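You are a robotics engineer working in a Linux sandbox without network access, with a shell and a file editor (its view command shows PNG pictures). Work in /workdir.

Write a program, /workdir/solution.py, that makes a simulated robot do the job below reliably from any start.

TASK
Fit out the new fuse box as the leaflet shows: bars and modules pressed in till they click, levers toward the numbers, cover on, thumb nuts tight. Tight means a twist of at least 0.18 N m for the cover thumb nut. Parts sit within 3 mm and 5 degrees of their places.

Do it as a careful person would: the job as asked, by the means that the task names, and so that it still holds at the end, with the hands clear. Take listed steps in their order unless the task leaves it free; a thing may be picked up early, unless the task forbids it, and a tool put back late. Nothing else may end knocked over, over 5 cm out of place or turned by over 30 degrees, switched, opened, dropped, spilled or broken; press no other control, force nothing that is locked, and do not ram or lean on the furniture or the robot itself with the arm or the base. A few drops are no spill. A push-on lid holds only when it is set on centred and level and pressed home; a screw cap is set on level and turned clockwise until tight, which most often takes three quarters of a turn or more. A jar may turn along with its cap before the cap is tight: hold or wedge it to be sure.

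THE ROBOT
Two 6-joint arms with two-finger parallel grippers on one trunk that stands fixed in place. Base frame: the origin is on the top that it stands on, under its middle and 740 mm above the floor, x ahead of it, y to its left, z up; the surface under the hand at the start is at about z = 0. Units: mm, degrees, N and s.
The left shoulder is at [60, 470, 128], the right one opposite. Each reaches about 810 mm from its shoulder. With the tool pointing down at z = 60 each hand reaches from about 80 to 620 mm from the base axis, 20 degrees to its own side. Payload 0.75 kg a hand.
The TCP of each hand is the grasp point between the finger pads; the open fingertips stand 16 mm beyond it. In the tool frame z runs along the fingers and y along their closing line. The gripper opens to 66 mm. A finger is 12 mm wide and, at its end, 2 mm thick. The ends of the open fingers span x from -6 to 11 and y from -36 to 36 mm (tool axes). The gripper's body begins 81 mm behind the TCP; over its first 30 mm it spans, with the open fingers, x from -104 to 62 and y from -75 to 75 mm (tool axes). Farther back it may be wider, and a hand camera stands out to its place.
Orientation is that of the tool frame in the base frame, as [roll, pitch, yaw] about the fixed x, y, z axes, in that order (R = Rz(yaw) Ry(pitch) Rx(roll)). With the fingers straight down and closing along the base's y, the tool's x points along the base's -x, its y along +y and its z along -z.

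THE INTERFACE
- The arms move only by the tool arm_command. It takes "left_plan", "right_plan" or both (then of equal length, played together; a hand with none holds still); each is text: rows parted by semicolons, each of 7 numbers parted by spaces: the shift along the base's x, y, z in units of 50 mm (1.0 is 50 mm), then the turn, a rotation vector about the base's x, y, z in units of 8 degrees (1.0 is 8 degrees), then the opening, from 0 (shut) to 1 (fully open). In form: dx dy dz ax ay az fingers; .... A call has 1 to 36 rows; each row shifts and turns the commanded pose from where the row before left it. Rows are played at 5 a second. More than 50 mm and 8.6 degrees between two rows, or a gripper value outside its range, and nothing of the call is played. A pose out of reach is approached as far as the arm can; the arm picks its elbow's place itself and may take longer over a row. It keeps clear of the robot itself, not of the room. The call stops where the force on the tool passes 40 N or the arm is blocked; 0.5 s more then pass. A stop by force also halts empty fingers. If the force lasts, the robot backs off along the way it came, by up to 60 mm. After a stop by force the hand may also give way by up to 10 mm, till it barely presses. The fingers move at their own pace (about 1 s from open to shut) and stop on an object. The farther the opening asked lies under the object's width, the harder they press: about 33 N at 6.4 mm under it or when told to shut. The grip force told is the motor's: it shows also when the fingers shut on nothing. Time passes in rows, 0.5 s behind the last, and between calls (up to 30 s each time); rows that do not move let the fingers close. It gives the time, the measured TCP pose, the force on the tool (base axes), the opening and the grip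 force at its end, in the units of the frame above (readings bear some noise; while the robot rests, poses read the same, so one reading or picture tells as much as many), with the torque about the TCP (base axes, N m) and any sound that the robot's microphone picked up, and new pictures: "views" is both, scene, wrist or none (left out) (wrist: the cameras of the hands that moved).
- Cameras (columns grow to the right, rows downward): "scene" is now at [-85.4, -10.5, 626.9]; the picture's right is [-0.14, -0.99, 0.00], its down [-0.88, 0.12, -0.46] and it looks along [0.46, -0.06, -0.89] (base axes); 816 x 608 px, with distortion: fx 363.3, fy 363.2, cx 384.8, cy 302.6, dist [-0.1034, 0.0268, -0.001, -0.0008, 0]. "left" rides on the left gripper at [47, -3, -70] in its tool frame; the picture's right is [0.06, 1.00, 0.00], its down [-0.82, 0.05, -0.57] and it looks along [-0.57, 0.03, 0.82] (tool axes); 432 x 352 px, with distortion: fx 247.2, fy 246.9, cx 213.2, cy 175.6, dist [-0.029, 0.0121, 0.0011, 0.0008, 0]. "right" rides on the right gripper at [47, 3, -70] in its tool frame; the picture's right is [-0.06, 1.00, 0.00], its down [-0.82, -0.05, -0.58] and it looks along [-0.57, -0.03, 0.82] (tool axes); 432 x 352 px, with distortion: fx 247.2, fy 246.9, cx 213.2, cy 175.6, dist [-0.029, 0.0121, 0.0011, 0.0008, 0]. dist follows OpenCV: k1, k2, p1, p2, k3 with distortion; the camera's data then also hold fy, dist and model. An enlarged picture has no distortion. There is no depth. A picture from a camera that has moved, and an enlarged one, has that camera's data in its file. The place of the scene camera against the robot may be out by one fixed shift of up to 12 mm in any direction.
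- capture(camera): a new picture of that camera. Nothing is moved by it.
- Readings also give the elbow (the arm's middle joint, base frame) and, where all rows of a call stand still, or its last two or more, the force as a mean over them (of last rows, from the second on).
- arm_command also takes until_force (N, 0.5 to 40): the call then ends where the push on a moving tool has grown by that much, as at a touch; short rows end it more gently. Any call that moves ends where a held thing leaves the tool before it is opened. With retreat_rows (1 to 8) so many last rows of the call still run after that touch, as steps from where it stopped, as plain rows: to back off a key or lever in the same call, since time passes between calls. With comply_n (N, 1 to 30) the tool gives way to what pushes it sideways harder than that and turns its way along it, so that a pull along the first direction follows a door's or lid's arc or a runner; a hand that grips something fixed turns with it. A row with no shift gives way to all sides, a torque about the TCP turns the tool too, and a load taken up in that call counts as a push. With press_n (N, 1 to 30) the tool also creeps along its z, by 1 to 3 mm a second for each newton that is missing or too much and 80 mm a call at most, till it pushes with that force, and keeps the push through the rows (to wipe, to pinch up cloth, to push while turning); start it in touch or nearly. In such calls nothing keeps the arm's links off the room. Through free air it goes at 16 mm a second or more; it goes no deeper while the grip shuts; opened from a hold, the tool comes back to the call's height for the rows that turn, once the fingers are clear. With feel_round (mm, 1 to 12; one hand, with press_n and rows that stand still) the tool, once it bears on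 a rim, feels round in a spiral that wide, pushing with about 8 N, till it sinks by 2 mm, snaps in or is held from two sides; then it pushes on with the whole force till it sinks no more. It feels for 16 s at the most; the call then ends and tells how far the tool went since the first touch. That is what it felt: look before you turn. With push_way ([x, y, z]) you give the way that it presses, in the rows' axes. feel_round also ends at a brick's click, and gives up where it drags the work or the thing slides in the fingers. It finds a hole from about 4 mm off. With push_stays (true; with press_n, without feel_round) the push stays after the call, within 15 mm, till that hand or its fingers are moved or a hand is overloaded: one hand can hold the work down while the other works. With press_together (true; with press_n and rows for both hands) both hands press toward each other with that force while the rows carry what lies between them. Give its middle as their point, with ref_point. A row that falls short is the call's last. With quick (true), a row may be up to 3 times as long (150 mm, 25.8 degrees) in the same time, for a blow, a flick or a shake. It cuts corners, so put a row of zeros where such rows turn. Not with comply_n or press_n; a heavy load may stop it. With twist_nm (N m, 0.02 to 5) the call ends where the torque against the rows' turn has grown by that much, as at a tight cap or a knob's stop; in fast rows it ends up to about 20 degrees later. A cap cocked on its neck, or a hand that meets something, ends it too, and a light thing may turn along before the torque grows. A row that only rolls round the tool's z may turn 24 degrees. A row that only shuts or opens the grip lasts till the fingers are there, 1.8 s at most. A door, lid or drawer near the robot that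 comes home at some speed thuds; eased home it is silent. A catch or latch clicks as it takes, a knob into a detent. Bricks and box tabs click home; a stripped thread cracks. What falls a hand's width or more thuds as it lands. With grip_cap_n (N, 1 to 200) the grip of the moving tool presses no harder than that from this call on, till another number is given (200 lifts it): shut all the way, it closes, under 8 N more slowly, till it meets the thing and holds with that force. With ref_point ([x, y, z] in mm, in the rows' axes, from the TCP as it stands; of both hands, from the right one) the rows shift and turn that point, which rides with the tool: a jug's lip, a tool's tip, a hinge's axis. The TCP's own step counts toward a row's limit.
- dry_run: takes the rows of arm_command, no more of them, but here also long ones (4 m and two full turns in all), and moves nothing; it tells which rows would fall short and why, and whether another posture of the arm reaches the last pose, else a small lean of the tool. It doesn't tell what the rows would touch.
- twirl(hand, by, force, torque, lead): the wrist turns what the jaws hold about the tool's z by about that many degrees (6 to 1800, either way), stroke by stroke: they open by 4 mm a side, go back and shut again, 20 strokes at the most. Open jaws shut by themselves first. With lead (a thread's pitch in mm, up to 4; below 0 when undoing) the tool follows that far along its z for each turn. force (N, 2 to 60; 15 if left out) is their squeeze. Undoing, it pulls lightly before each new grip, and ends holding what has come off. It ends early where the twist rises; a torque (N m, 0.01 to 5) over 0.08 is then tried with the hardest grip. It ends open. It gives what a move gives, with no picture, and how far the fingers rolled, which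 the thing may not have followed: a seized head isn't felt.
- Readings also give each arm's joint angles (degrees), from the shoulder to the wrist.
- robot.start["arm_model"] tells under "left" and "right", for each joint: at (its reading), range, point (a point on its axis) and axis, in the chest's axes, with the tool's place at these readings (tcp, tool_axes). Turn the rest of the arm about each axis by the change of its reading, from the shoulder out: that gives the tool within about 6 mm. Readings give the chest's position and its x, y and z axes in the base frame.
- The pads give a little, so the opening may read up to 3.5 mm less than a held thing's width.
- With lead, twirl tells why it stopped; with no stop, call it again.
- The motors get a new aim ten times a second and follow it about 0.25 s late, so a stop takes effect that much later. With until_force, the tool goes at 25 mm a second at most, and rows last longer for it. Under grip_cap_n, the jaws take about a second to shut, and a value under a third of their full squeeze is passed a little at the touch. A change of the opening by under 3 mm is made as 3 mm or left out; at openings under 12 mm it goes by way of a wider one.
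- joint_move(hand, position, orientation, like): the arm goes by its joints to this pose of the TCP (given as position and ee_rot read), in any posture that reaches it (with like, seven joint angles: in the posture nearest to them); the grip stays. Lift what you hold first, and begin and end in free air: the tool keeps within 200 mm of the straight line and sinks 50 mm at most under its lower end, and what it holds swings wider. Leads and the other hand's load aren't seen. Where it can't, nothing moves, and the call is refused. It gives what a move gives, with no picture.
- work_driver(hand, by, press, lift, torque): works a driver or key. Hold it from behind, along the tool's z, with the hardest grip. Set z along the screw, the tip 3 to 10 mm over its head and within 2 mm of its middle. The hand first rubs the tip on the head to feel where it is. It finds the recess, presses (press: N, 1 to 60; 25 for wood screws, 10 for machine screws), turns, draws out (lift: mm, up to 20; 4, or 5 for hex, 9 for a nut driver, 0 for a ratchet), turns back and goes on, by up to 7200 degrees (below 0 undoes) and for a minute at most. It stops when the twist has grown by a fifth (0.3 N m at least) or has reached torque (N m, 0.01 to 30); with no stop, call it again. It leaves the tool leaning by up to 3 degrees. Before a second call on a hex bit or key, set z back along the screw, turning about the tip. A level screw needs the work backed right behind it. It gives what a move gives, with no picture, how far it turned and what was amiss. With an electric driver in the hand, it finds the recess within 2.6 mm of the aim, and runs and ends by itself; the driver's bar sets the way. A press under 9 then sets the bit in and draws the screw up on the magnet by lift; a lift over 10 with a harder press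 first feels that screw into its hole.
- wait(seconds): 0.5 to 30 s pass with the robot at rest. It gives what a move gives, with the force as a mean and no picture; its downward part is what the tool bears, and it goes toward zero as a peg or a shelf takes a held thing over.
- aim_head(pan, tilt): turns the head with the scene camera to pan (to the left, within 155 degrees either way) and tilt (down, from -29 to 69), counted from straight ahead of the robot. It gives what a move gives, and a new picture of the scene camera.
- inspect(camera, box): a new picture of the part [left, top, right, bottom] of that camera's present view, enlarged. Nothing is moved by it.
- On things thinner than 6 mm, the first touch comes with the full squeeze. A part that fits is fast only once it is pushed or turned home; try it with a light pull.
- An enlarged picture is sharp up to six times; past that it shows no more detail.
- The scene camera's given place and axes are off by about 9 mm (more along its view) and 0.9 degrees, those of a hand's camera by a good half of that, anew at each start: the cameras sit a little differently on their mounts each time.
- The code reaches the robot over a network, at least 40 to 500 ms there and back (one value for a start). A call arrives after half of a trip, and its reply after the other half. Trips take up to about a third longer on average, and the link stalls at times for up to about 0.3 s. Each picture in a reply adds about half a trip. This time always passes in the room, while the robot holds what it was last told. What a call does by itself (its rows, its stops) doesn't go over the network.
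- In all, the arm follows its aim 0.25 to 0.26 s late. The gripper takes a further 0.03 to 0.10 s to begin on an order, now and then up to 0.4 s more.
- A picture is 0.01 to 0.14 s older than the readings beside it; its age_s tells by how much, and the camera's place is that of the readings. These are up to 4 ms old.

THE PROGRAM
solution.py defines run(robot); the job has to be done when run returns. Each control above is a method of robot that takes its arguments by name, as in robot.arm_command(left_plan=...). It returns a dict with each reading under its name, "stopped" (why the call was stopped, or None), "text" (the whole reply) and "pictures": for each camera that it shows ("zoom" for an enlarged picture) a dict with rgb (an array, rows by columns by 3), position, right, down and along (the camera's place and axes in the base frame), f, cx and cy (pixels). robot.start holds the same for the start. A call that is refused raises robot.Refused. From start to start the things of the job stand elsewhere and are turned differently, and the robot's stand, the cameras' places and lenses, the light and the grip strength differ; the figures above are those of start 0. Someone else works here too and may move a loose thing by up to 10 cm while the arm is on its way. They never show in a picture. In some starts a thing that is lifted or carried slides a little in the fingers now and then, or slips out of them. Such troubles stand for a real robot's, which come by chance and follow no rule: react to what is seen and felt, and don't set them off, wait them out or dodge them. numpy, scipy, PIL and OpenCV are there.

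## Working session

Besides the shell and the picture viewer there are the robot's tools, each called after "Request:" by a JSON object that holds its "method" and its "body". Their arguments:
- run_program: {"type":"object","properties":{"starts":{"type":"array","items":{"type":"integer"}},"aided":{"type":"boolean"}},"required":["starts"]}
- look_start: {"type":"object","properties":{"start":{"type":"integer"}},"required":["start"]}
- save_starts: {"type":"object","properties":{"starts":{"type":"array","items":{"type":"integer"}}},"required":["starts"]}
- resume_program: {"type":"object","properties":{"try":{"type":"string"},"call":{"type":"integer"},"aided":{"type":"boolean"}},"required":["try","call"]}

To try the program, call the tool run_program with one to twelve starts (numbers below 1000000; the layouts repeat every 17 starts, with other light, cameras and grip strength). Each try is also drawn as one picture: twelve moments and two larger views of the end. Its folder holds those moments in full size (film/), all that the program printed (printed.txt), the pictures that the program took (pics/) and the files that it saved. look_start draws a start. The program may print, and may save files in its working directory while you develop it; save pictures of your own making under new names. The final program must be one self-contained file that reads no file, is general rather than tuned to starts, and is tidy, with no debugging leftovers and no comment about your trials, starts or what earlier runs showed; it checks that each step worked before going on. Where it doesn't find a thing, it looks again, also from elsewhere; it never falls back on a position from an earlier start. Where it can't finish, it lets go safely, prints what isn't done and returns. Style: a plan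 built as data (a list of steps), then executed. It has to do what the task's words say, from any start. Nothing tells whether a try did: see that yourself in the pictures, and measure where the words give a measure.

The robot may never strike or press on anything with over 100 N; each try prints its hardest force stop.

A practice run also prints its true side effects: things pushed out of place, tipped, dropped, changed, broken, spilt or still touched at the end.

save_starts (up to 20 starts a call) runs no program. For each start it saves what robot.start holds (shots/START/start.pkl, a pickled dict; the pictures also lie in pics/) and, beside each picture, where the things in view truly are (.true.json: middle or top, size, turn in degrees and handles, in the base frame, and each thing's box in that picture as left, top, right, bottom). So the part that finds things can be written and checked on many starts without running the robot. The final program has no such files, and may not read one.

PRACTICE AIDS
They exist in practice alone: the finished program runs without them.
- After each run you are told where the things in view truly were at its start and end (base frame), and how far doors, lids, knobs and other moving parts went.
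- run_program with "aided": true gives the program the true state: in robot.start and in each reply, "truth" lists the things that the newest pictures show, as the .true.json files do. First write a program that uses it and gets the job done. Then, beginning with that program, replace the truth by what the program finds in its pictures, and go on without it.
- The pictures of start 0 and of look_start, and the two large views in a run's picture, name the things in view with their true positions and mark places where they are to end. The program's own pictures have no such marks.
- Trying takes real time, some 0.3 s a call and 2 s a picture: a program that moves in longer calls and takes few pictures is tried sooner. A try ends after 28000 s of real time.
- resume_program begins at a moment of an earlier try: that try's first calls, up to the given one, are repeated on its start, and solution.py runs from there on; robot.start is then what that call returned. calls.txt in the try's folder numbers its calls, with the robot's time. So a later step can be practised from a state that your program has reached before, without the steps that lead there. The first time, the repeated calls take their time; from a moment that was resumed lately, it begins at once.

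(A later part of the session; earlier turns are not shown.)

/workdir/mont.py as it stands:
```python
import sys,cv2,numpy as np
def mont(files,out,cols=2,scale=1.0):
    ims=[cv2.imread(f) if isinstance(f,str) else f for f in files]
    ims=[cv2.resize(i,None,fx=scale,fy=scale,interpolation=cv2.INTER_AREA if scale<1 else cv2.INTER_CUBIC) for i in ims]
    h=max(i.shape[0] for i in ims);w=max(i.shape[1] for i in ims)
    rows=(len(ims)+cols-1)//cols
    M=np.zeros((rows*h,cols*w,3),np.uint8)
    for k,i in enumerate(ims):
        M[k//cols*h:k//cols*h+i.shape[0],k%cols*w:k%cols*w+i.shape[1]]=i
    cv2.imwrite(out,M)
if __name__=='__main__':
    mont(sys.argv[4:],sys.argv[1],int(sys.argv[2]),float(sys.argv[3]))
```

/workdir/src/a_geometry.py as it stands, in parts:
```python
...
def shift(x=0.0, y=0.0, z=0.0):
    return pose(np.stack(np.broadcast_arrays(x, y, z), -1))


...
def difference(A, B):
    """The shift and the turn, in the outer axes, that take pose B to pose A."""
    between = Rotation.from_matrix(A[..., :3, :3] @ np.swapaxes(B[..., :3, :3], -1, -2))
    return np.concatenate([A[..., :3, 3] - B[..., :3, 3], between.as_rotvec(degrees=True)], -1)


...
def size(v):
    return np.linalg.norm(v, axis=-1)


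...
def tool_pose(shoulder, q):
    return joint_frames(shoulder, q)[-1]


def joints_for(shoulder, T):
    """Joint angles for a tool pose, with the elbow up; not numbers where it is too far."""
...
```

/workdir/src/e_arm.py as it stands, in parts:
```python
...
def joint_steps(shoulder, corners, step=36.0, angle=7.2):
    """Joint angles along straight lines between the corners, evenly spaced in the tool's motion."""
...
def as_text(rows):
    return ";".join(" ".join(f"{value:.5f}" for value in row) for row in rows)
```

```bash
cd /workdir; cat src/h_calibration.py src/i_job.py; cat runs/014_start48/log.txt
```

```text
# ---------------------------------------------------------------------------
# Calibration: the errors of the joints' readings and of the cameras' places, from views of the base and the fingers
# ---------------------------------------------------------------------------

HEAD_ERRORS = (9, 9, 12, 0.9, 0.9, 0.9)
ARM_ERRORS = (0.8, 0.8, 0.8, 2.5, 2.0, 4.0, 4, 4, 4, 0.6, 0.6, 0.6, 1.5, 1.5, 1.5)


class Sighting:
    """The pose of a thing in a camera's frame. `stated` is the head camera's stated pose, or the joints' readings."""

    def __init__(self, fit, arm=None, stated=None):
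        self.arm, self.stated, self.T = arm, stated, inverse(fit.view.T) @ fit.T
        axes = np.kron(np.eye(2), fit.view.T[:3, :3])
        spread = np.linalg.inv(axes.T @ fit.information @ axes + spreads(50, 50, 50, 10, 10, 10))
        spread += swayed(np.zeros(3), self.T, evenly(0.4, 0.15)) + np.diag([0.04] * 3 + [0.02] * 3)
        self.weights = np.linalg.inv(np.linalg.cholesky(spread))


class Calibration:
    def __init__(self, table, base_fit):
        self.table, self.base = table, BASE.levelled(base_fit.T)
        self.sightings = [Sighting(base_fit, stated=base_fit.view.T @ inverse(table.correction))]
        self.errors = np.r_[50, 50, 10, HEAD_ERRORS, ARM_ERRORS, ARM_ERRORS]
        self.values = np.zeros(len(self.errors))

    def adopt(self, values):
        self.table.base, self.table.correction = self.base @ shift(*values[:2]) @ turn(2, values[2]), from_vector(values[3:9])
        for arm, own in zip(self.table.arms, values[9:].reshape(2, -1)):
            arm.offsets, arm.mount, arm.shoulder = own[:6], moved(arm.read_mount, own[6:12]), SHOULDERS[arm.hand] + own[12:]

    def misfits(self, values):
        self.adopt(values)
        misfits = []
        for seen in self.sightings:
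            if seen.arm is None:
                expected = inverse(seen.stated @ self.table.correction) @ self.table.base
            elif seen.stated is None:
                expected = inverse(seen.arm.mount)
            else:
                expected = inverse(tool_pose(seen.arm.shoulder, seen.stated + seen.arm.offsets) @ seen.arm.mount) @ self.table.base
            misfit = seen.weights @ difference(expected, seen.T)
            misfits.append(misfit / (1 + misfit @ misfit / 30) ** 0.35)
        return np.concatenate([values / self.errors, *misfits])

    def solve(self):
        self.values = least_squares(self.misfits, self.values, x_scale=self.errors, max_nfev=15, ftol=1e-3).x
        self.adopt(self.values)

    def viewpoints(self, arm, room, count):
        """Postures from which the hand's camera sees the base, as unlike each other as can be."""
        distance = RANDOM.uniform(220, 560, 4000)
        bearing, slant, roll = RANDOM.uniform((0, 0, 0), (360, 52, 360), (len(distance), 3)).T
        aside = turn(0, RANDOM.uniform(-18, 0, len(distance))) @ turn(1, RANDOM.uniform(-8, 8, len(distance)))
        cameras = raised(self.table.base, 30) @ turn(2, bearing) @ turn(1, slant) @ shift(z=distance) @ DOWN @ turn(2, roll) @ aside
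        tools = cameras @ inverse(arm.mount)
        q = joints_for(arm.shoulder, tools)
        good = np.flatnonzero((joint_margin(q) > 10) & (tools[:, 2, 2] < -0.4) & (wrist_reach(q) > 150))
        good = good[np.minimum(np.min(room.for_hand(tools[good], 66), 0), room.for_forearm(arm.shoulder, q[good])) > 40]
        good = good[np.argsort(distance[good])[:max(60, len(good) // 3)]]
        chosen, scaled = [0], q[good] / (25, 25, 25, 25, 20, 70)
        while len(chosen) < min(count, len(good)):
            chosen.append(size(scaled[:, None] - scaled[chosen]).min(1).argmax())
        return sorted(q[good[chosen]], key=lambda joints: joints[5]) if len(good) else []

    def measure(self, arm, room):
        seen = 0
        for posture, opening in zip(self.viewpoints(arm, room, 8), itertools.cycle((66, 40, 20))):
            arm.opening = opening
            arm.follow(passage(arm, room, posture), 3)
            view, read = arm.look()
            tool, width = view.T @ inverse(arm.mount), round(arm.width * 2) / 2
            doubt = swayed(view.eye, self.table.base, evenly(8, 3.5) if seen < 2 else evenly(3, 1.2)) + np.diag([9, 9, 9, 1, 1, 1])
            base = sight(view, BASE.shape, self.table.base, np.linalg.inv(doubt), [(fingers(width), tool)], 4 if seen < 2 else 2)
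            tips = sight(view, Shape(finger_pieces(width), 0.7), tool, np.linalg.inv(swayed(view.eye, tool, evenly(4, 0.6))))
            note("calibration", round(base.quality, 2), round(tips.quality, 2), difference(base.T, self.table.base), view=view,
                 draw=[(BASE.shape, base.T), (Shape(finger_pieces(width), 0.7), tips.T)])
            if tips.quality > 0.4:
                self.sightings.append(Sighting(tips, arm))
            if base.quality > 0.3:
                self.sightings.append(Sighting(base, arm, read))
                seen += 1
            self.solve()
        if seen < 3:
            raise Trouble(f"the {arm.hand} hand's camera does not find the base")


# ---------------------------------------------------------------------------
# The job
# ---------------------------------------------------------------------------

@dataclass
class Load:
    """A part in a hand, and its pose in the tool's frame."""
    step: Step
    grip: Grip
    in_hand: np.ndarray

    @property
    def shape(self):
        return self.step.kind.shape


class Job:
    def __init__(self, robot):
        self.robot, self.arms = robot, [Arm(robot, hand) for hand in SHOULDERS]
        self.table = Table(robot, self.arms)
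        self.failed_grips = []

    # Getting to know the table

    def prepare(self):
        table = self.table
        park(self.arms)
        base = self.find_base()
        calibration = Calibration(table, base)
        calibration.solve()
        self.survey()
        room = table.room()
        for arm in self.arms:
            calibration.measure(arm, room)
            park([arm], room)
        note("calibrated", calibration.values, table.base[:3, 3])
        self.survey()

    def find_base(self):
        for effort, pan in itertools.product((2, 4), self.table.pans):
            self.table.face(pan)
            fit = self.table.find(BASE, effort=effort)
            if fit:
                return fit
        raise Trouble("the base is not found")

    def survey(self):
        table, views = self.table, []
        table.leaflets = []
        for pan in table.pans:
            table.face(pan)
            table.find_leaflets()
            table.find_parts([step for step in PLAN if step not in table.seated and (not views or step not in table.loose)])
            views.append(table.view)
            note("survey", pan, len(table.leaflets), view=table.view, draw=table.things() + [(LEAFLET.shape, T) for T in table.leaflets])
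        table.map_clutter(views)
        table.face(table.pans[0])

    def look_again(self, step):
        """Has the head find the part anew, and any other that is no longer where it was."""
        table = self.table
        park(self.arms, table.room())
        for pan in table.pans:
            table.face(pan)
            table.find_parts([step])
            if step in table.loose:
                return
        raise Trouble("it is not found")

    # Moving parts

    def hover(self, arm, T, heights, room):
        """Goes to the greatest height over a pose that the arm can reach."""
        park([other for other in self.arms if other is not arm], room)
        postures = joints_for(arm.shoulder, raised(T, np.array(heights, float)))
        if joint_margin(postures).max() < -2:
            raise Trouble("the place is out of reach")
        arm.follow(passage(arm, room, postures[np.argmax(joint_margin(postures) > min(2, joint_margin(postures).max() - 0.01))]), 2)

    def rise(self, arm, height):
        tool = arm.tool
        heights = np.arange(height, 0, -5.0)
        heights = heights[joint_margin(joints_for(arm.shoulder, raised(tool, heights))) > -3]
        if len(heights):
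            arm.glide(raised(tool, heights[0]), rest=0)

    def sight_loose(self, arm, step, T, doubt):
        """The pose of a loose part near T, as the hand's camera sees it."""
        view, _ = arm.look()
        kind, tool = step.kind, view.T @ inverse(arm.mount)
        others = [(shape, P) for shape, P in self.table.things(step) if in_line(view, shape, P, kind.shape, T)]
        others.append((fingers(round(arm.width)), tool))
        level = raised(kind.levelled(T), np.clip(T[2, 3] - kind.levelled(T)[2, 3], -4, 4))
        prior = spreads(doubt, doubt, 2.0, 0.6, 0.6, 0.2 if kind is NUT else doubt * 0.7)
        fit = sight(view, kind.shape, level, prior, others, 2 if doubt > 3 else 1)
        colours = colour_match(view, kind.shape, fit.T, others)
        note("loose", step.name, fit.quality, colours, difference(fit.T, T), view=view, draw=[(kind.shape, fit.T), others[-1]])
        if fit.quality * np.sqrt(max(colours, 0)) < 0.2:
            raise Trouble("it is not where it was seen")
        return fit.T

    def sight_load(self, arm, view, doubt=1.0):
        """Sees how the part sits in the hand."""
        load, tool = arm.load, view.T @ inverse(arm.mount)
        if abs(arm.width - load.grip.width + 1) > 4.5:
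            arm.load = None
            raise Trouble("it is not between the fingers")
        T, others = tool @ load.in_hand, [(fingers(round(arm.width)), tool)]
        held = spreads(1.5 * doubt, 0.6, 1.5 * doubt, 0.8, 3 * doubt, 0.8, axes=tool)
        prior = np.linalg.inv(swayed(apply(tool, FINGER_END), T, held))
        fit = sight(view, load.shape, T, prior, others)
        note("load", fit.quality, arm.width, difference(inverse(tool) @ fit.T, load.in_hand), view=view, draw=[(load.shape, fit.T), others[0]])
        load.in_hand = inverse(tool) @ fit.T
        return fit

    def pick(self, step, arm, grip):
        table = self.table
        T, arm.opening = table.loose[step], grip.opening
        self.hover(arm, T @ grip.T, (90, 75, 60, 45), table.room())
        for height, doubt in ((28, 6), (10, 2), (0, 1.5)):
            T = self.sight_loose(arm, step, T, doubt)
            arm.glide(raised(T @ grip.T, height), rest=2)
            arm.settle(raised(T @ grip.T, height), 1.2 if height > 10 else 0.7)
            note("at", height, difference(arm.tool, raised(T @ grip.T, height)), arm.reply[arm.hand + "_force"])
        T = self.sight_loose(arm, step, T, 1.5)
        note("grip", difference(inverse(T) @ arm.tool, grip.T))
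        arm.set_opening(0)
        arm.load = Load(step, grip, inverse(arm.tool) @ T)
        arm.load.in_hand[1, 3] = inverse(grip.T)[1, 3]
        table.loose[step] = step.kind.levelled(T)
        self.rise(arm, 85)
        self.sight_load(arm, arm.look()[0], 2)
        del table.loose[step]

    def set_down(self, arm, T):
        load, table = arm.load, self.table
        self.hover(arm, T @ inverse(load.in_hand), (70, 55, 40), table.room())
        self.sight_load(arm, arm.look()[0], 2)
        tool = T @ inverse(load.in_hand)
        arm.glide(raised(tool, 8))
        arm.glide(raised(tool, -2.5), step=4)
        note("down", difference(arm.tool, tool), arm.reply[arm.hand + "_force"])
        arm.set_opening(load.grip.opening)
        arm.load, table.loose[load.step] = None, T
        arm.glide(raised(tool, 25), step=12)
        self.rise(arm, 55)
        table.loose[load.step] = load.step.kind.levelled(self.sight_loose(arm, load.step, T, 4))

    def fetch(self, step):
        """Brings the part, by way of other places if need be, into a hand that can seat it."""
        table = self.table
        for _ in range(6):
            leg = route(self.arms, step, table.loose[step], table.base @ step.seat, table.room(step), self.failed_grips)
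            note("leg", step.name, leg.arm.hand, step.kind.grips.index(leg.grip), leg.cost, leg.final, leg.to[:3, 3], leg.to[2, :3])
            self.pick(step, leg.arm, leg.grip)
            if leg.final:
                return leg
            self.set_down(leg.arm, leg.to)
        raise Trouble("it does not get nearer to its seat")

    # Seating parts

    def sight_base(self, arm, view, doubt):
        table, tool = self.table, view.T @ inverse(arm.mount)
        others = [(fingers(round(arm.width)), tool)] + ([(arm.load.shape, tool @ arm.load.in_hand)] if arm.load else [])
        prior = spreads(doubt, doubt, doubt, 0.5, 0.5, doubt / 3)
        fit = sight(view, table.box, self.seen_base, prior, others, 2 if doubt > 2 else 1)
        note("base", fit.quality, difference(fit.T, self.seen_base), view=view, draw=[(table.box, fit.T), *others])
        if fit.quality < 0.25:
            raise Trouble("the base is not where it was seen")
        self.seen_base = fit.T
        return fit.T

    def offset(self, arm, seat, doubt=1.5):
        """How far the held part is off its seat, in the base's axes."""
        view, _ = arm.look()
        part = self.sight_load(arm, view).T
        return difference(inverse(self.sight_base(arm, view, doubt)) @ part, seat)

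    def line_up(self, arm, seat, wanted, within, tries=4):
        """Brings the held part to a shift from its seat."""
        for _ in range(tries):
            goal = self.seen_base @ pose(wanted) @ seat @ inverse(arm.load.in_hand)
            arm.glide(goal, rest=2, step=15)
            off = self.offset(arm, seat) - np.r_[wanted, 0, 0, 0]
            note("line", np.array(wanted), off)
            if size(off[:2]) < within and abs(off[2]) < 2 and size(off[3:]) < 1.2:
                break

    def approach(self, leg):
        arm, table = leg.arm, self.table
        step, seat = arm.load.step, inverse(table.base) @ leg.to
        self.seen_base = table.base
        aside = 3.5 * (step.fastening == "module" and any(done.fastening == "module" for done in table.seated))
        self.hover(arm, table.base @ shift(aside) @ seat @ inverse(arm.load.in_hand), (step.lift + 12, step.lift + 6, step.lift), table.room())
        note("hover", self.offset(arm, seat, 4))
        return seat, aside
1 c8 t8 find steel 0.44 2
2 c12 t8 find slate 0.72 1
3 c13 t8 find blue 0.79 1
4 c14 t8 find green 0.61 1
5 c15 t8 find red 0.51 1
6 c17 t8 find yellow 0.44 1
7 c19 t8 find blue 0.52 1
8 c21 t8 find orange 0.48 1
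9 c24 t8 find green 0.46 1
10 c27 t8 find purple 0.48 1
11 c31 t8 find dark 0.47 1
12 c34 t8 find white 0.62 1
13 c38 t8 find dark 0.60 1
14 c42 t8 find dark 0.47 1
15 c42 t8 survey -5.60 2
16 c44 t37 survey 42.00 2
17 c46 t40 survey -42.00 2
18 c50 t48 calibration 0.55 0.47 [-3.8 10.8  1.1  0.1 -0.6 -1.6]
19 c52 t52 calibration 0.54 0.47 [-0.6  0.2 -1.5 -0.   0.  -0.1]
20 c54 t55 calibration 0.50 0.43 [ 0.9 -0.6 -0.7 -0.6 -0.2  0.1]
21 c56 t59 calibration 0.56 0.51 [ 0.1 -0.1  1.3  0.2  0.1  0.2]
22 c59 t69 calibration 0.64 0.46 [-0.4  0.6  0.6  0.2  0.1  0.2]
23 c61 t76 calibration 0.45 0.44 [ 0.3 -0.6  1.2  0.1 -0.3  0. ]
24 c63 t81 calibration 0.55 0.48 [-0.7 -0.9 -0.3 -0.3  0.3  0. ]
25 c65 t84 calibration 0.53 0.50 [-0.6  0.  -0.2 -0.1  0.9  0.1]
26 c68 t98 calibration 0.45 0.41 [ 0.9  9.3 -2.2  1.  -2.4  0.2]
27 c70 t103 calibration 0.48 0.46 [ 2.2  4.3  5.6  0.6 -0.2 -0.3]
28 c72 t109 calibration 0.36 0.47 [-7.6  0.9 -0.5  0.7  2.3  0.3]
29 c74 t112 calibration 0.46 0.51 [2.4 0.9 2.1 0.5 0.  0.1]
30 c76 t118 calibration 0.46 0.50 [-0.7 -0.8  2.  -0.4  1.4 -0.3]
31 c78 t124 calibration 0.51 0.48 [-2.1  1.7 -5.4  0.2  0.7  0.5]
32 c80 t128 calibration 0.43 0.53 [ 0.1  0.  -0.9 -0.2 -0.2 -0.2]
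33 c82 t133 calibration 0.51 0.51 [ 1.1 -0.4  0.7 -0.1  0.1 -0.1]
34 c83 t138 calibrated [-22.5  -6.9  -0.1  -7.9   8.5   3.3  -0.3  -1.2   0.6  -0.4  -0.1   0.    0.   -1.   -2.3  -4.9   0.5   1.2  -0.2  -0.2   0.5  -0.2  -0.2   0.3  -0.8   0.    0.3   1.    0.9  -0.    1.6   4.4  -3.6
  -0.3  -0.5   0.4   0.4  -0.1   0.6] [262.8 -31.7   0. ]
35 c85 t138 find slate 0.72 1
36 c86 t138 find blue 0.78 1
37 c87 t138 find green 0.61 1
38 c89 t138 find red 0.51 1
39 c91 t138 find yellow 0.44 1
40 c93 t138 find blue 0.51 1
41 c95 t138 find orange 0.47 1
42 c97 t138 find green 0.47 1
43 c99 t138 find purple 0.48 1
44 c101 t138 find dark 0.48 1
45 c103 t138 find white 0.62 1
46 c104 t138 find dark 0.60 1
47 c105 t138 find dark 0.46 1
48 c105 t138 survey -5.60 2
49 c107 t155 survey 42.00 3
50 c109 t158 survey -42.00 3
51 c111 t161 STATE prep call 111
52 c111 t161 baseerr [-0.2 -1.7  0.   0.   0.  -0.5]
53 c111 t161 err cover [ 1.5 -0.6  0.   0.   0.  -0.8]
54 c111 t161 err neutral bar [ 1.3 -3.3  0.  -0.   0.  -0.5]
55 c111 t161 err earth bar [ 0.2 -2.7  0.  -0.   0.  -0.9]
56 c111 t161 err main switch [-1.4 -2.1 -0.4 -0.   0.  -2. ]
57 c111 t161 err yellow breaker [-2.8 -1.   0.   0.   0.  -0.6]
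58 c111 t161 err blue breaker [-2.3 -1.4  0.   0.   0.  -0.2]
59 c111 t161 err orange breaker [-3.4 -1.9  0.   0.   0.  -0.9]
60 c111 t161 err green breaker [-2.1 -2.   0.   0.   0.  -0.6]
61 c111 t161 err purple breaker [-3.3 -1.2  0.   0.   0.  -0.7]
62 c111 t161 err earth leakage switch [-3.7 -1.9 -0.4  0.   0.  -1.3]
63 c111 t161 err blank module [-2.  -3.9 -0.4  0.  -0.  -1.1]
64 c111 t161 err first thumb nut [  -1.5   -2.5    0.    -0.    -0.  -175.3]
65 c111 t161 err second thumb nut [-1.8 -3.6  0.   0.   0.  45.3]
66 c111 t161 leg yellow breaker right 1 13.93 True [262.5 -22.7  23. ] [0. 0. 1.]
67 c113 t169 loose yellow breaker 0.51 0.77 [-0.4  0.2 -1.   0.1  0.   0.4]
68 c116 t173 at 28 [ 0.4  0.1  0.2  0.1 -0.1  0.1] [0.2, 1.3, -2.1]
69 c117 t173 loose yellow breaker 0.53 0.77 [-0.4  0.1 -0.1  0.2  0.2 -0. ]
70 c121 t178 at 10 [ 0.3  0.3  0.2 -0.1 -0.   0.1] [0.9, 2.6, -0.5]
71 c122 t178 loose yellow breaker 0.50 0.73 [ 0.1  0.1 -0.  -0.  -0.  -0.1]
72 c126 t182 at 0 [-0.4 -0.7 -0.1  0.2 -0.  -0.1] [0.7, 0.5, -0.4]
73 c127 t182 loose yellow breaker 0.44 0.68 [-0.2 -0.2  0.  -0.1  0.1 -0. ]
74 c127 t182 grip [ 0.6 -0.5 -0.1  0.2  0.2 -0.1]
75 c130 t185 load 0.61 44.10 [-1.2 -0.4  0.4  0.1 -0.   0. ]
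76 c132 t189 load 0.45 44.10 [ 0.1 -0.1 -0.1  0.1 -0.   0. ]
77 c132 t189 base 0.45 [ 2.1  1.3 -5.8 -0.1 -0.2 -0.2]
78 c132 t189 hover [  5.4  -2.3 102.8   0.2  -0.3   0.1]
79 c134 t191 load 0.42 44.10 [ 0.1 -0.2 -0.   0.2  0.2  0.1]
80 c134 t191 base 0.48 [-1.3 -0.5  3.9  1.1  0.3  0.5]
81 c134 t191 line [ 0  0 30] [ 1.1  1.7 -2.8  0.5 -1.7 -0.6]
82 c136 t193 load 0.42 44.10 [-0.1  0.2  0.  -0.2 -0.  -0.1]
83 c136 t193 base 0.56 [-1.  -0.8  2.  -0.6  0.7  0. ]
84 c136 t193 line [ 0  0 30] [ 3.1 -0.6 -5.2  0.4  0.2 -0.1]
85 c138 t194 load 0.43 44.10 [ 0.1 -0.2 -0.   0.2  0.1  0.1]
86 c138 t194 base 0.55 [-0.1 -0.   0.2  0.   0.2  0.1]
87 c138 t194 line [ 0  0 30] [ 2.4 -1.3 -1.   0.4 -0.3 -0.3]
88 c140 t196 load 0.43 44.10 [-0.  -0.   0.1  0.   0.  -0. ]
89 c140 t196 base 0.56 [-0.1  0.2  0.  -0.1  0.1 -0. ]
90 c140 t196 line [ 0  0 30] [ 1.8 -1.6 -0.5  0.1 -0.4  0.3]
91 c142 t197 load 0.42 44.10 [ 0.1  0.1 -0.1 -0.1 -0.   0. ]
92 c142 t197 base 0.57 [ 0.2 -0.2  0.1  0.  -0.2 -0. ]
93 c142 t197 line [ 0  0 13] [ 0.5 -0.4 -0.6 -0.2 -0.1  0.1]
94 c144 t199 load 0.43 44.10 [-0.1 -0.1 -0.   0.  -0.1 -0. ]
95 c144 t199 base 0.56 [ 0.   0.1  0.  -0.  -0.1 -0.1]
96 c144 t199 line [ 0  0 13] [ 1.   0.3 -0.7 -0.1 -0.   0.2]
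97 c146 t200 load 0.43 44.10 [-0. -0. -0.  0. -0. -0.]
98 c146 t200 base 0.57 [-0.  0.  0. -0.  0. -0.]
99 c146 t200 line [ 0  0 13] [ 1.1  0.2 -0.5  0.   0.   0.2]
100 c148 t202 load 0.43 44.10 [ 0.1 -0.  -0.   0.   0.  -0. ]
101 c148 t202 base 0.56 [-0.2  0.   0.   0.1 -0.1  0.1]
102 c148 t202 line [ 0  0 13] [ 3.5 -1.  -1.2  0.2 -0.5 -0.3]
103 c148 t202 STATE lined call 148
```

```bash
cd /workdir/runs/014_start48; ls; sed -n '/^c131/,$p' replies.txt | cut -c1-600 | head -60; cd /workdir; python mont.py view/a.png 2 0.75 runs/014_start48/n0077.jpg runs/014_start48/n0089.jpg runs/014_start48/n0098.jpg runs/014_start48/n0101.jpg
```

```text
calls.txt
film
film.png
log.txt
n0015.jpg
n0015.pkl
n0016.jpg
n0016.pkl
n0017.jpg
n0017.pkl
n0018.jpg
n0018.pkl
n0019.jpg
n0019.pkl
n0020.jpg
n0020.pkl
n0021.jpg
n0021.pkl
n0022.jpg
n0022.pkl
n0023.jpg
n0023.pkl
n0024.jpg
n0024.pkl
n0025.jpg
n0025.pkl
n0026.jpg
n0026.pkl
n0027.jpg
n0027.pkl
n0028.jpg
n0028.pkl
n0029.jpg
n0029.pkl
n0030.jpg
n0030.pkl
n0031.jpg
n0031.pkl
n0032.jpg
n0032.pkl
n0033.jpg
n0033.pkl
n0048.jpg
n0048.pkl
n0049.jpg
n0049.pkl
n0050.jpg
n0050.pkl
n0067.jpg
n0067.pkl
n0069.jpg
n0069.pkl
n0071.jpg
n0071.pkl
n0073.jpg
n0073.pkl
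n0075.jpg
n0075.pkl
n0076.jpg
n0076.pkl
n0077.jpg
n0077.pkl
n0079.jpg
n0079.pkl
n0080.jpg
n0080.pkl
n0082.jpg
n0082.pkl
n0083.jpg
n0083.pkl
n0085.jpg
n0085.pkl
n0086.jpg
n0086.pkl
n0088.jpg
n0088.pkl
n0089.jpg
n0089.pkl
n0091.jpg
n0091.pkl
n0092.jpg
n0092.pkl
n0094.jpg
n0094.pkl
n0095.jpg
n0095.pkl
n0097.jpg
n0097.pkl
n0098.jpg
n0098.pkl
n0100.jpg
n0100.pkl
n0101.jpg
n0101.pkl
pics
printed.txt
replies.txt
solution.py
state_lined.pkl
state_prep.pkl
c131 arm_command {'right_plan': 12}
time_s: 188.9
left_position: [404.9, 539.2, 383.7]
left_ee_rot: [114.8, -10.4, 97.2]
left_force: [0.4, -0.1, 0.4]
left_mean force: [0.09, -0.43, 0.16]
left_moment: [0.01, -0.03, -0.04]
left_gripper_width: 39.8
left_finger_force: 0.1
left_joint angles: [-10.7, -35.2, 0.0, 114.0, -2.1, 35.6, -99.3]
left_elbow: [-62.0, 447.1, 407.1]
right_position: [260.0, -18.1, 187.9]
right_ee_rot: [-178.3, 0.6, -87.9]
right_force: [-0.5, -3.2, -1.5]
right_mean force: [-1.55, -2.59, -2.16]
right_moment: [0.0, 0.02, 0.01]
right_gripper_width: 44.1
right_finger_force: 32.7
right_joint angles: [66.7, 27.3, 0.0, 58.8, -1.3, 92.7, -25.6]
right_elbow: [134.9, -294.9, 366.9]
right joints allow a turn about the tool's z of: [200.0, -150.0]
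chest position: [0.1, 0.1, 128.0]
chest axes: [[1.0, 0.0, 0.0], [0.0, 1.0, 0.0], [0.0, 0.0, 1.0]]
head pan, tilt: [-5.7, 64.3]
c133 arm_command {'right_plan': 7}
time_s: 191.2
left_position: [404.9, 539.2, 383.7]
left_ee_rot: [114.8, -10.4, 97.2]
left_force: [0.2, 0.4, 0.3]
left_mean force: [0.27, 0.14, -0.13]
left_moment: [0.01, 0.02, -0.03]
left_gripper_width: 39.8
left_finger_force: 0.0
left_joint angles: [-10.7, -35.2, 0.0, 114.0, -2.1, 35.6, -99.3]
left_elbow: [-62.0, 447.1, 407.1]
right_position: [262.9, -14.4, 116.3]
right_ee_rot: [-178.4, 0.5, -87.7]
right_force: [-0.3, 0.8, 0.6]
right_mean force: [0.27, 0.46, 0.17]
right_moment: [-0.09, 0.01, 0.01]
right_gripper_width: 44.1
right_finger_force: 33.4
right_joint angles: [66.5, 29.1, 0.0, 69.5, -1.2, 80.3, -25.6]
right_elbow: [138.9, -288.1, 360.9]
right joints allow a turn about the tool's z of: [200.0, -150.0]
chest position: [0.1, 0.1, 128.0]
chest axes: [[1.0, 0.0, 0.0], [0.0, 1.0, 0.0], [0.0, 0.0, 1.0]]
head pan, tilt: [-5.7, 64.3]
c135 arm_command {'right_plan': 3}
time_s: 192.7
left_position: [404.9, 539.2, 383.7]
left_ee_rot: [114.8, -10.4, 97.2]
left_force: [-0.4, -0.3, -0.5]
left_mean force: [-0.09, -0.09, 0.12]
left_moment: [-0.03, 0.02, -0.02]
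left_gripper_width: 39.8
left_finger_force: 0.1
left_joint angles: [-10.7, -35.2, 0.0, 114.0, -2.1, 35.6, -99.3]
left_elbow: [-62.0, 447.1, 407.1]
right_position: [261.2, -18.4, 115.8]
```

View /workdir/view/a.png

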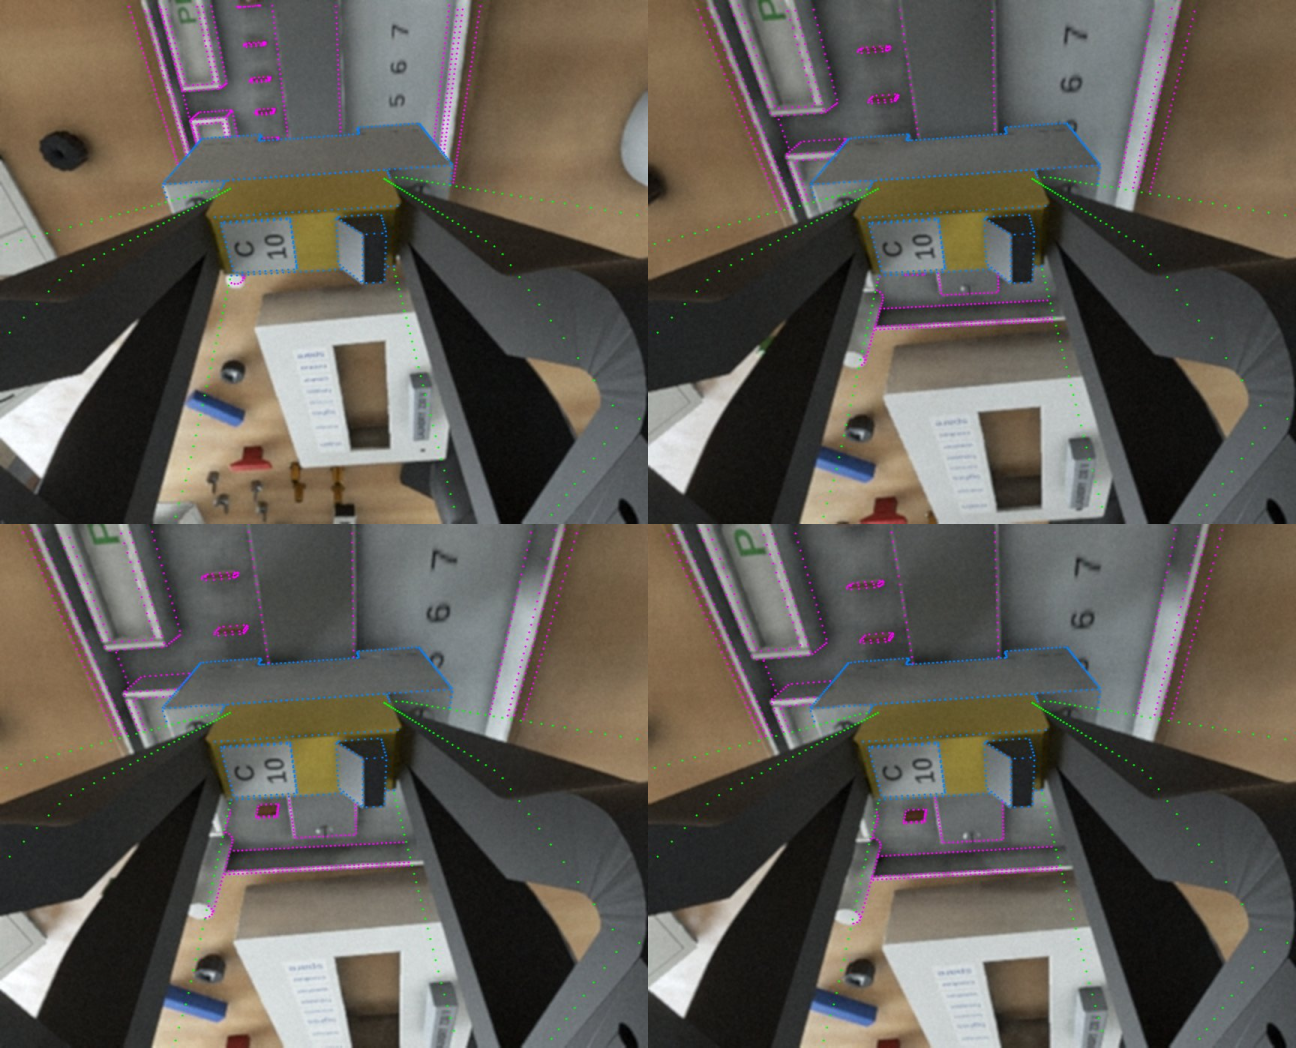

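```bash
cd /workdir/runs/014_start48; tail -22 calls.txt | cut -c1-400; grep -E '^c1[1-4]|^right_(position|ee_rot|joint|mean)' replies.txt | sed -n '/^c112/,$p' | paste - - - - - | sed 's/right_//g' | cut -c1-250
```

```text
127 182.0 s inspect
128 183.9 s arm_command
129 185.4 s arm_command
130 185.4 s inspect
131 188.9 s arm_command
132 189.0 s inspect
133 191.2 s arm_command
134 191.3 s inspect
135 192.7 s arm_command
136 192.8 s inspect
137 194.2 s arm_command
138 194.3 s inspect
139 195.7 s arm_command
140 195.8 s inspect
141 197.3 s arm_command
142 197.4 s inspect
143 198.8 s arm_command
144 198.9 s inspect
145 200.3 s arm_command
146 200.4 s inspect
147 201.8 s arm_command
148 201.9 s inspect
c112 arm_command {'plan': 33}	position: [162.4, -334.2, 159.6]	ee_rot: [-179.4, -0.1, -73.9]	mean force: [1.16, 1.01, 0.68]	joint angles: [53.4, -35.9, 0.0, 134.8, -0.4, 80.7, -52.7]
c114 arm_command {'plan': 5}	position: [160.0, -331.6, 94.4]	ee_rot: [-178.9, 0.1, -72.6]	mean force: [0.26, -0.22, 0.94]	joint angles: [54.9, -31.8, 0.0, 145.4, -0.7, 65.4, -52.3]
c115 arm_command {'plan': 2}	position: [162.6, -329.7, 92.9]	ee_rot: [-178.5, 0.0, -73.1]	joint angles: [54.9, -31.1, 0.0, 145.3, -1.1, 64.6, -51.6]	c116 arm_command {'plan': 2}
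position: [163.5, -329.9, 94.4]	ee_rot: [-178.3, 0.3, -73.0]	joint angles: [54.4, -31.4, 0.0, 145.2, -0.9, 64.7, -52.2]	c118 arm_command {'plan': 3}	position: [162.2, -329.9, 75.8]
ee_rot: [-178.8, 0.4, -73.0]	mean force: [0.06, 0.63, 1.01]	joint angles: [54.5, -29.2, 0.0, 147.7, -0.6, 60.3, -52.3]	c119 arm_command {'plan': 2}	position: [164.3, -330.4, 75.3]
ee_rot: [-178.4, 0.5, -73.0]	joint angles: [53.8, -29.2, 0.0, 147.9, -0.6, 59.8, -52.9]	c120 arm_command {'plan': 2}	position: [162.7, -328.8, 76.4]	ee_rot: [-178.6, 0.7, -73.1]
joint angles: [54.4, -29.2, 0.0, 147.7, -0.4, 60.1, -52.4]	c121 arm_command {'plan': 2}	position: [163.2, -329.7, 76.2]	ee_rot: [-178.6, 0.4, -73.0]	joint angles: [54.3, -29.2, 0.0, 147.7, -0.6, 60.2, -52.4]
c123 arm_command {'plan': 3}	position: [162.3, -330.6, 65.8]	ee_rot: [-178.7, 0.3, -73.3]	mean force: [-0.32, 0.16, 1.29]	joint angles: [54.3, -27.9, 0.0, 149.1, -0.6, 57.6, -52.1]
c124 arm_command {'plan': 2}	position: [163.1, -329.4, 64.7]	ee_rot: [-178.7, 0.4, -73.3]	joint angles: [54.3, -27.5, 0.0, 149.1, -0.6, 57.1, -52.1]	c125 arm_command {'plan': 2}
position: [163.5, -329.0, 65.7]	ee_rot: [-178.7, 0.4, -73.3]	joint angles: [54.3, -27.5, 0.0, 148.9, -0.6, 57.3, -52.1]	c126 arm_command {'plan': 2}	position: [162.6, -330.5, 65.9]
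ee_rot: [-178.5, 0.6, -73.2]	joint angles: [54.1, -28.1, 0.0, 149.2, -0.5, 57.3, -52.5]	c128 arm_command {'plan': 2}	position: [162.6, -330.6, 65.9]	ee_rot: [-178.6, 0.7, -73.2]
mean force: [0.01, 0.05, 0.91]	joint angles: [53.9, -28.1, 0.0, 149.2, -0.3, 57.4, -52.8]	c129 arm_command {'plan': 4}	position: [164.2, -332.1, 149.5]	ee_rot: [-178.3, 0.5, -73.2]
joint angles: [53.7, -35.8, 0.0, 136.8, -0.7, 77.4, -53.0]	c131 arm_command {'plan': 12}	position: [260.0, -18.1, 187.9]	ee_rot: [-178.3, 0.6, -87.9]	mean force: [-1.55, -2.59, -2.16]
joint angles: [66.7, 27.3, 0.0, 58.8, -1.3, 92.7, -25.6]	c133 arm_command {'plan': 7}	position: [262.9, -14.4, 116.3]	ee_rot: [-178.4, 0.5, -87.7]	mean force: [0.27, 0.46, 0.17]
joint angles: [66.5, 29.1, 0.0, 69.5, -1.2, 80.3, -25.6]	c135 arm_command {'plan': 3}	position: [261.2, -18.4, 115.8]	ee_rot: [-179.0, 1.8, -87.3]	mean force: [2.36, 4.74, -0.81]
joint angles: [66.0, 27.6, 0.0, 72.2, -0.1, 78.3, -26.7]	c137 arm_command {'plan': 3}	position: [260.9, -17.4, 120.0]	ee_rot: [-179.4, 1.5, -87.4]	mean force: [-1.7, -3.77, -2.11]
joint angles: [66.0, 27.9, 0.0, 70.8, 0.1, 79.7, -26.7]	c139 arm_command {'plan': 3}	position: [261.2, -16.8, 120.5]	ee_rot: [-179.7, 1.3, -86.9]	mean force: [-1.74, -3.69, -2.03]
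joint angles: [66.0, 28.3, 0.0, 70.1, 0.3, 80.4, -27.3]	c141 arm_command {'plan': 4}	position: [261.6, -15.4, 103.3]	ee_rot: [-179.8, 1.7, -87.1]	mean force: [-0.15, 0.32, 0.15]
joint angles: [65.9, 29.0, 0.0, 72.2, 0.5, 77.2, -27.2]	c143 arm_command {'plan': 3}	position: [262.4, -15.7, 103.4]	ee_rot: [-179.6, 1.6, -87.1]	mean force: [1.69, 3.69, -1.16]
joint angles: [65.8, 29.0, 0.0, 72.3, 0.4, 77.2, -27.2]	c145 arm_command {'plan': 3}	position: [262.3, -15.8, 103.6]	ee_rot: [-179.6, 1.6, -87.0]	mean force: [2.08, 3.94, -1.14]
joint angles: [65.8, 28.9, 0.0, 72.3, 0.3, 77.2, -27.2]	c147 arm_command {'plan': 3}	position: [260.8, -17.9, 102.8]	ee_rot: [-179.3, 1.2, -87.5]	mean force: [1.73, 4.08, -1.62]
joint angles: [66.1, 28.6, 0.0, 73.0, -0.1, 77.1, -26.4]				
```

```bash
cd /workdir; cat > solution.py <<'EOF'
import sys; sys.path.insert(0,'/workdir')
from lib import *
def run(robot):
    arms=[Arm(robot,h) for h in SHOULDERS]; log=[]
    rng=np.random.default_rng(1)
    aims={a.hand:a.read_pose for a in arms}
    def go(targets,rest=1):
        rows={}
        for a in arms:
            q0=joints_for(a.shoulder,aims[a.hand]);path=joint_steps(a.shoulder,[q0,targets[a.hand]])
            P=np.vstack([aims[a.hand][None],tool_pose(a.shoulder,path)]);aims[a.hand]=P[-1]
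            rows[a.hand]=np.c_[difference(P[1:],P[:-1])/(50,50,50,8,8,8),np.ones(len(path))]
        n=max(len(r) for r in rows.values())+rest
        r=robot.arm_command(**{h+'_plan':as_text(np.vstack([v,np.tile([0,0,0,0,0,0,1],(n-len(v),1))])) for h,v in rows.items()})
        for a in arms: a.reply=r
        log.append(dict(aims=dict(aims),reply={k:v for k,v in r.items() if k not in('pictures','text','truth')},rest=rest))
    for r,z in ((400,250),(500,200),(300,230),(200,210),(540,170)):
        base={a.hand:joints_for(a.shoulder,shift(*(a.shoulder[:2]+r*np.array([np.cos(0.9),-a.side*np.sin(0.9)])*(1,0.7)/size(np.array([np.cos(.9),.7*np.sin(.9)]))),z)@DOWN) for a in arms}
        go(base,2)
        for k in range(36):
            go({h:q+rng.uniform(-1,1,6)*np.array([0.6,1.6,1.2,0.8,0.8,0.6]) for h,q in base.items()},1 if k%6 else 8)
    pickle.dump((robot.start['left_position'],log),open('fr.pkl','wb'))
EOF
```

```text
(no output)
```

Request:
{"method": "run_program", "body": {"starts": [17,19,22]}}

```text
start 17: the program ran to its end; ended at 233 s after 185 calls; force stops 0; side effects: none; picture: runs/015_start17/film.png
truly, at the start (base frame, mm): fuse box base middle [234.0, -80.0, 42.0], turned -91.0 degrees; fuse box cover middle [150.0, 215.0, 31.0], turned -86.0 degrees; neutral terminal bar middle [395.0, -48.0, 7.0], turned 124.0 degrees; earth terminal bar middle [473.0, 334.0, 7.0], turned 86.0 degrees; main switch middle [304.0, -294.0, 18.0], turned 148.0 degrees; earth leakage switch middle [391.0, -489.0, 18.0], turned 101.0 degrees; circuit breaker middle [97.0, -312.0, 37.0], turned -114.0 degrees; circuit breaker middle [200.0, -252.0, 37.0], turned -87.0 degrees; circuit breaker middle [236.0, -506.0, 37.0], turned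 -88.0 degrees; circuit breaker middle [197.0, -334.0, 37.0], turned -69.0 degrees; circuit breaker middle [297.0, -389.0, 37.0], turned -91.0 degrees; blank module middle [450.0, -374.0, 9.0], turned 148.0 degrees; cover thumb nut middle [350.0, 102.0, 9.0], turned 132.0 degrees; cover thumb nut middle [393.0, -138.0, 9.0], turned 147.0 degrees; fuse box leaflet middle [539.0, -55.0, 133.0], turned -90.0 degrees; line cleat middle [320.0, 375.0, 13.0], turned -84.0 degrees
truly, at the end (base frame, mm): fuse box base middle [234.0, -80.0, 42.0], turned -91.0 degrees; fuse box cover middle [150.0, 215.0, 31.0], turned -86.0 degrees; neutral terminal bar middle [395.0, -48.0, 7.0], turned 124.0 degrees; earth terminal bar middle [473.0, 334.0, 7.0], turned 86.0 degrees; main switch middle [304.0, -294.0, 18.0], turned 148.0 degrees; earth leakage switch middle [391.0, -489.0, 18.0], turned 101.0 degrees; circuit breaker middle [97.0, -312.0, 37.0], turned -114.0 degrees; circuit breaker middle [200.0, -252.0, 37.0], turned -87.0 degrees; circuit breaker middle [236.0, -506.0, 37.0], turned -88.0 degrees; circuit breaker middle [197.0, -334.0, 37.0], turned -69.0 degrees; circuit breaker middle [297.0, -389.0, 37.0], turned -91.0 degrees; blank module middle [450.0, -374.0, 9.0], turned 148.0 degrees; cover thumb nut middle [350.0, 102.0, 9.0], turned 132.0 degrees; cover thumb nut middle [393.0, -138.0, 9.0], turned 147.0 degrees; fuse box leaflet middle [539.0, -55.0, 133.0], turned -90.0 degrees; line cleat middle [320.0, 375.0, 13.0], turned -84.0 degrees

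start 19: the program ran to its end; ended at 272 s after 185 calls; force stops 0; side effects: none; picture: runs/015_start19/film.png
truly, at the start (base frame, mm): fuse box base middle [246.0, -49.0, 42.0], turned -83.0 degrees; fuse box cover middle [236.0, 257.0, 31.0], turned 37.0 degrees; neutral terminal bar middle [472.0, 241.0, 7.0], turned -132.0 degrees; earth terminal bar middle [496.0, 314.0, 7.0], turned -5.0 degrees; main switch middle [455.0, -331.0, 18.0], turned -174.0 degrees; earth leakage switch middle [167.0, -260.0, 18.0], turned -3.0 degrees; circuit breaker middle [318.0, -323.0, 37.0], turned -113.0 degrees; circuit breaker middle [305.0, -234.0, 37.0], turned -96.0 degrees; circuit breaker middle [261.0, -467.0, 37.0], turned -75.0 degrees; circuit breaker middle [265.0, -275.0, 37.0], turned -90.0 degrees; circuit breaker middle [222.0, -405.0, 37.0], turned -79.0 degrees; blank module middle [380.0, -451.0, 9.0], turned 31.0 degrees; cover thumb nut middle [431.0, 91.0, 9.0], turned -120.0 degrees; cover thumb nut middle [395.0, 13.0, 9.0], turned 178.0 degrees; fuse box leaflet middle [578.0, -19.0, 133.0], turned -90.0 degrees; line cleat middle [370.0, 425.0, 13.0], turned -84.0 degrees
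truly, at the end (base frame, mm): fuse box base middle [246.0, -49.0, 42.0], turned -83.0 degrees; fuse box cover middle [236.0, 257.0, 31.0], turned 37.0 degrees; neutral terminal bar middle [472.0, 241.0, 7.0], turned -132.0 degrees; earth terminal bar middle [496.0, 314.0, 7.0], turned -5.0 degrees; main switch middle [455.0, -331.0, 18.0], turned -174.0 degrees; earth leakage switch middle [167.0, -260.0, 18.0], turned -3.0 degrees; circuit breaker middle [318.0, -323.0, 37.0], turned -113.0 degrees; circuit breaker middle [305.0, -234.0, 37.0], turned -96.0 degrees; circuit breaker middle [261.0, -467.0, 37.0], turned -75.0 degrees; circuit breaker middle [265.0, -275.0, 37.0], turned -90.0 degrees; circuit breaker middle [222.0, -405.0, 37.0], turned -79.0 degrees; blank module middle [380.0, -451.0, 9.0], turned 31.0 degrees; cover thumb nut middle [431.0, 91.0, 9.0], turned -120.0 degrees; cover thumb nut middle [395.0, 13.0, 9.0], turned 178.0 degrees; fuse box leaflet middle [578.0, -19.0, 133.0], turned -90.0 degrees; line cleat middle [370.0, 425.0, 13.0], turned -84.0 degrees

start 22: the program ran to its end; ended at 226 s after 185 calls; force stops 0; side effects: none; picture: runs/015_start22/film.png
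truly, at the start (base frame, mm): fuse box base middle [204.0, 68.0, 42.0], turned -174.0 degrees; fuse box cover middle [330.0, 384.0, 31.0], turned -172.0 degrees; neutral terminal bar middle [419.0, 49.0, 7.0], turned 162.0 degrees; earth terminal bar middle [543.0, 399.0, 7.0], turned -128.0 degrees; main switch middle [416.0, -50.0, 37.0], turned -103.0 degrees; earth leakage switch middle [314.0, -401.0, 18.0], turned -19.0 degrees; circuit breaker middle [151.0, -123.0, 37.0], turned -84.0 degrees; circuit breaker middle [284.0, -82.0, 37.0], turned -113.0 degrees; circuit breaker middle [187.0, -225.0, 37.0], turned -95.0 degrees; circuit breaker middle [298.0, -165.0, 37.0], turned -53.0 degrees; circuit breaker middle [177.0, -300.0, 37.0], turned -60.0 degrees; blank module middle [436.0, -286.0, 9.0], turned -143.0 degrees; cover thumb nut middle [337.0, -238.0, 9.0], turned 15.0 degrees; cover thumb nut middle [389.0, 239.0, 9.0], turned 123.0 degrees; fuse box leaflet middle [594.0, 100.0, 133.0], turned -89.0 degrees; line cleat middle [370.0, 525.0, 13.0], turned -84.0 degrees
truly, at the end (base frame, mm): fuse box base middle [204.0, 68.0, 42.0], turned -174.0 degrees; fuse box cover middle [330.0, 384.0, 31.0], turned -172.0 degrees; neutral terminal bar middle [419.0, 49.0, 7.0], turned 162.0 degrees; earth terminal bar middle [543.0, 399.0, 7.0], turned -128.0 degrees; main switch middle [416.0, -50.0, 37.0], turned -103.0 degrees; earth leakage switch middle [314.0, -401.0, 18.0], turned -19.0 degrees; circuit breaker middle [151.0, -123.0, 37.0], turned -84.0 degrees; circuit breaker middle [284.0, -82.0, 37.0], turned -113.0 degrees; circuit breaker middle [187.0, -225.0, 37.0], turned -95.0 degrees; circuit breaker middle [298.0, -165.0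, 37.0], turned -53.0 degrees; circuit breaker middle [177.0, -300.0, 37.0], turned -60.0 degrees; blank module middle [436.0, -286.0, 9.0], turned -143.0 degrees; cover thumb nut middle [337.0, -238.0, 9.0], turned 15.0 degrees; cover thumb nut middle [389.0, 239.0, 9.0], turned 123.0 degrees; fuse box leaflet middle [594.0, 100.0, 133.0], turned -89.0 degrees; line cleat middle [370.0, 525.0, 13.0], turned -84.0 degrees
```

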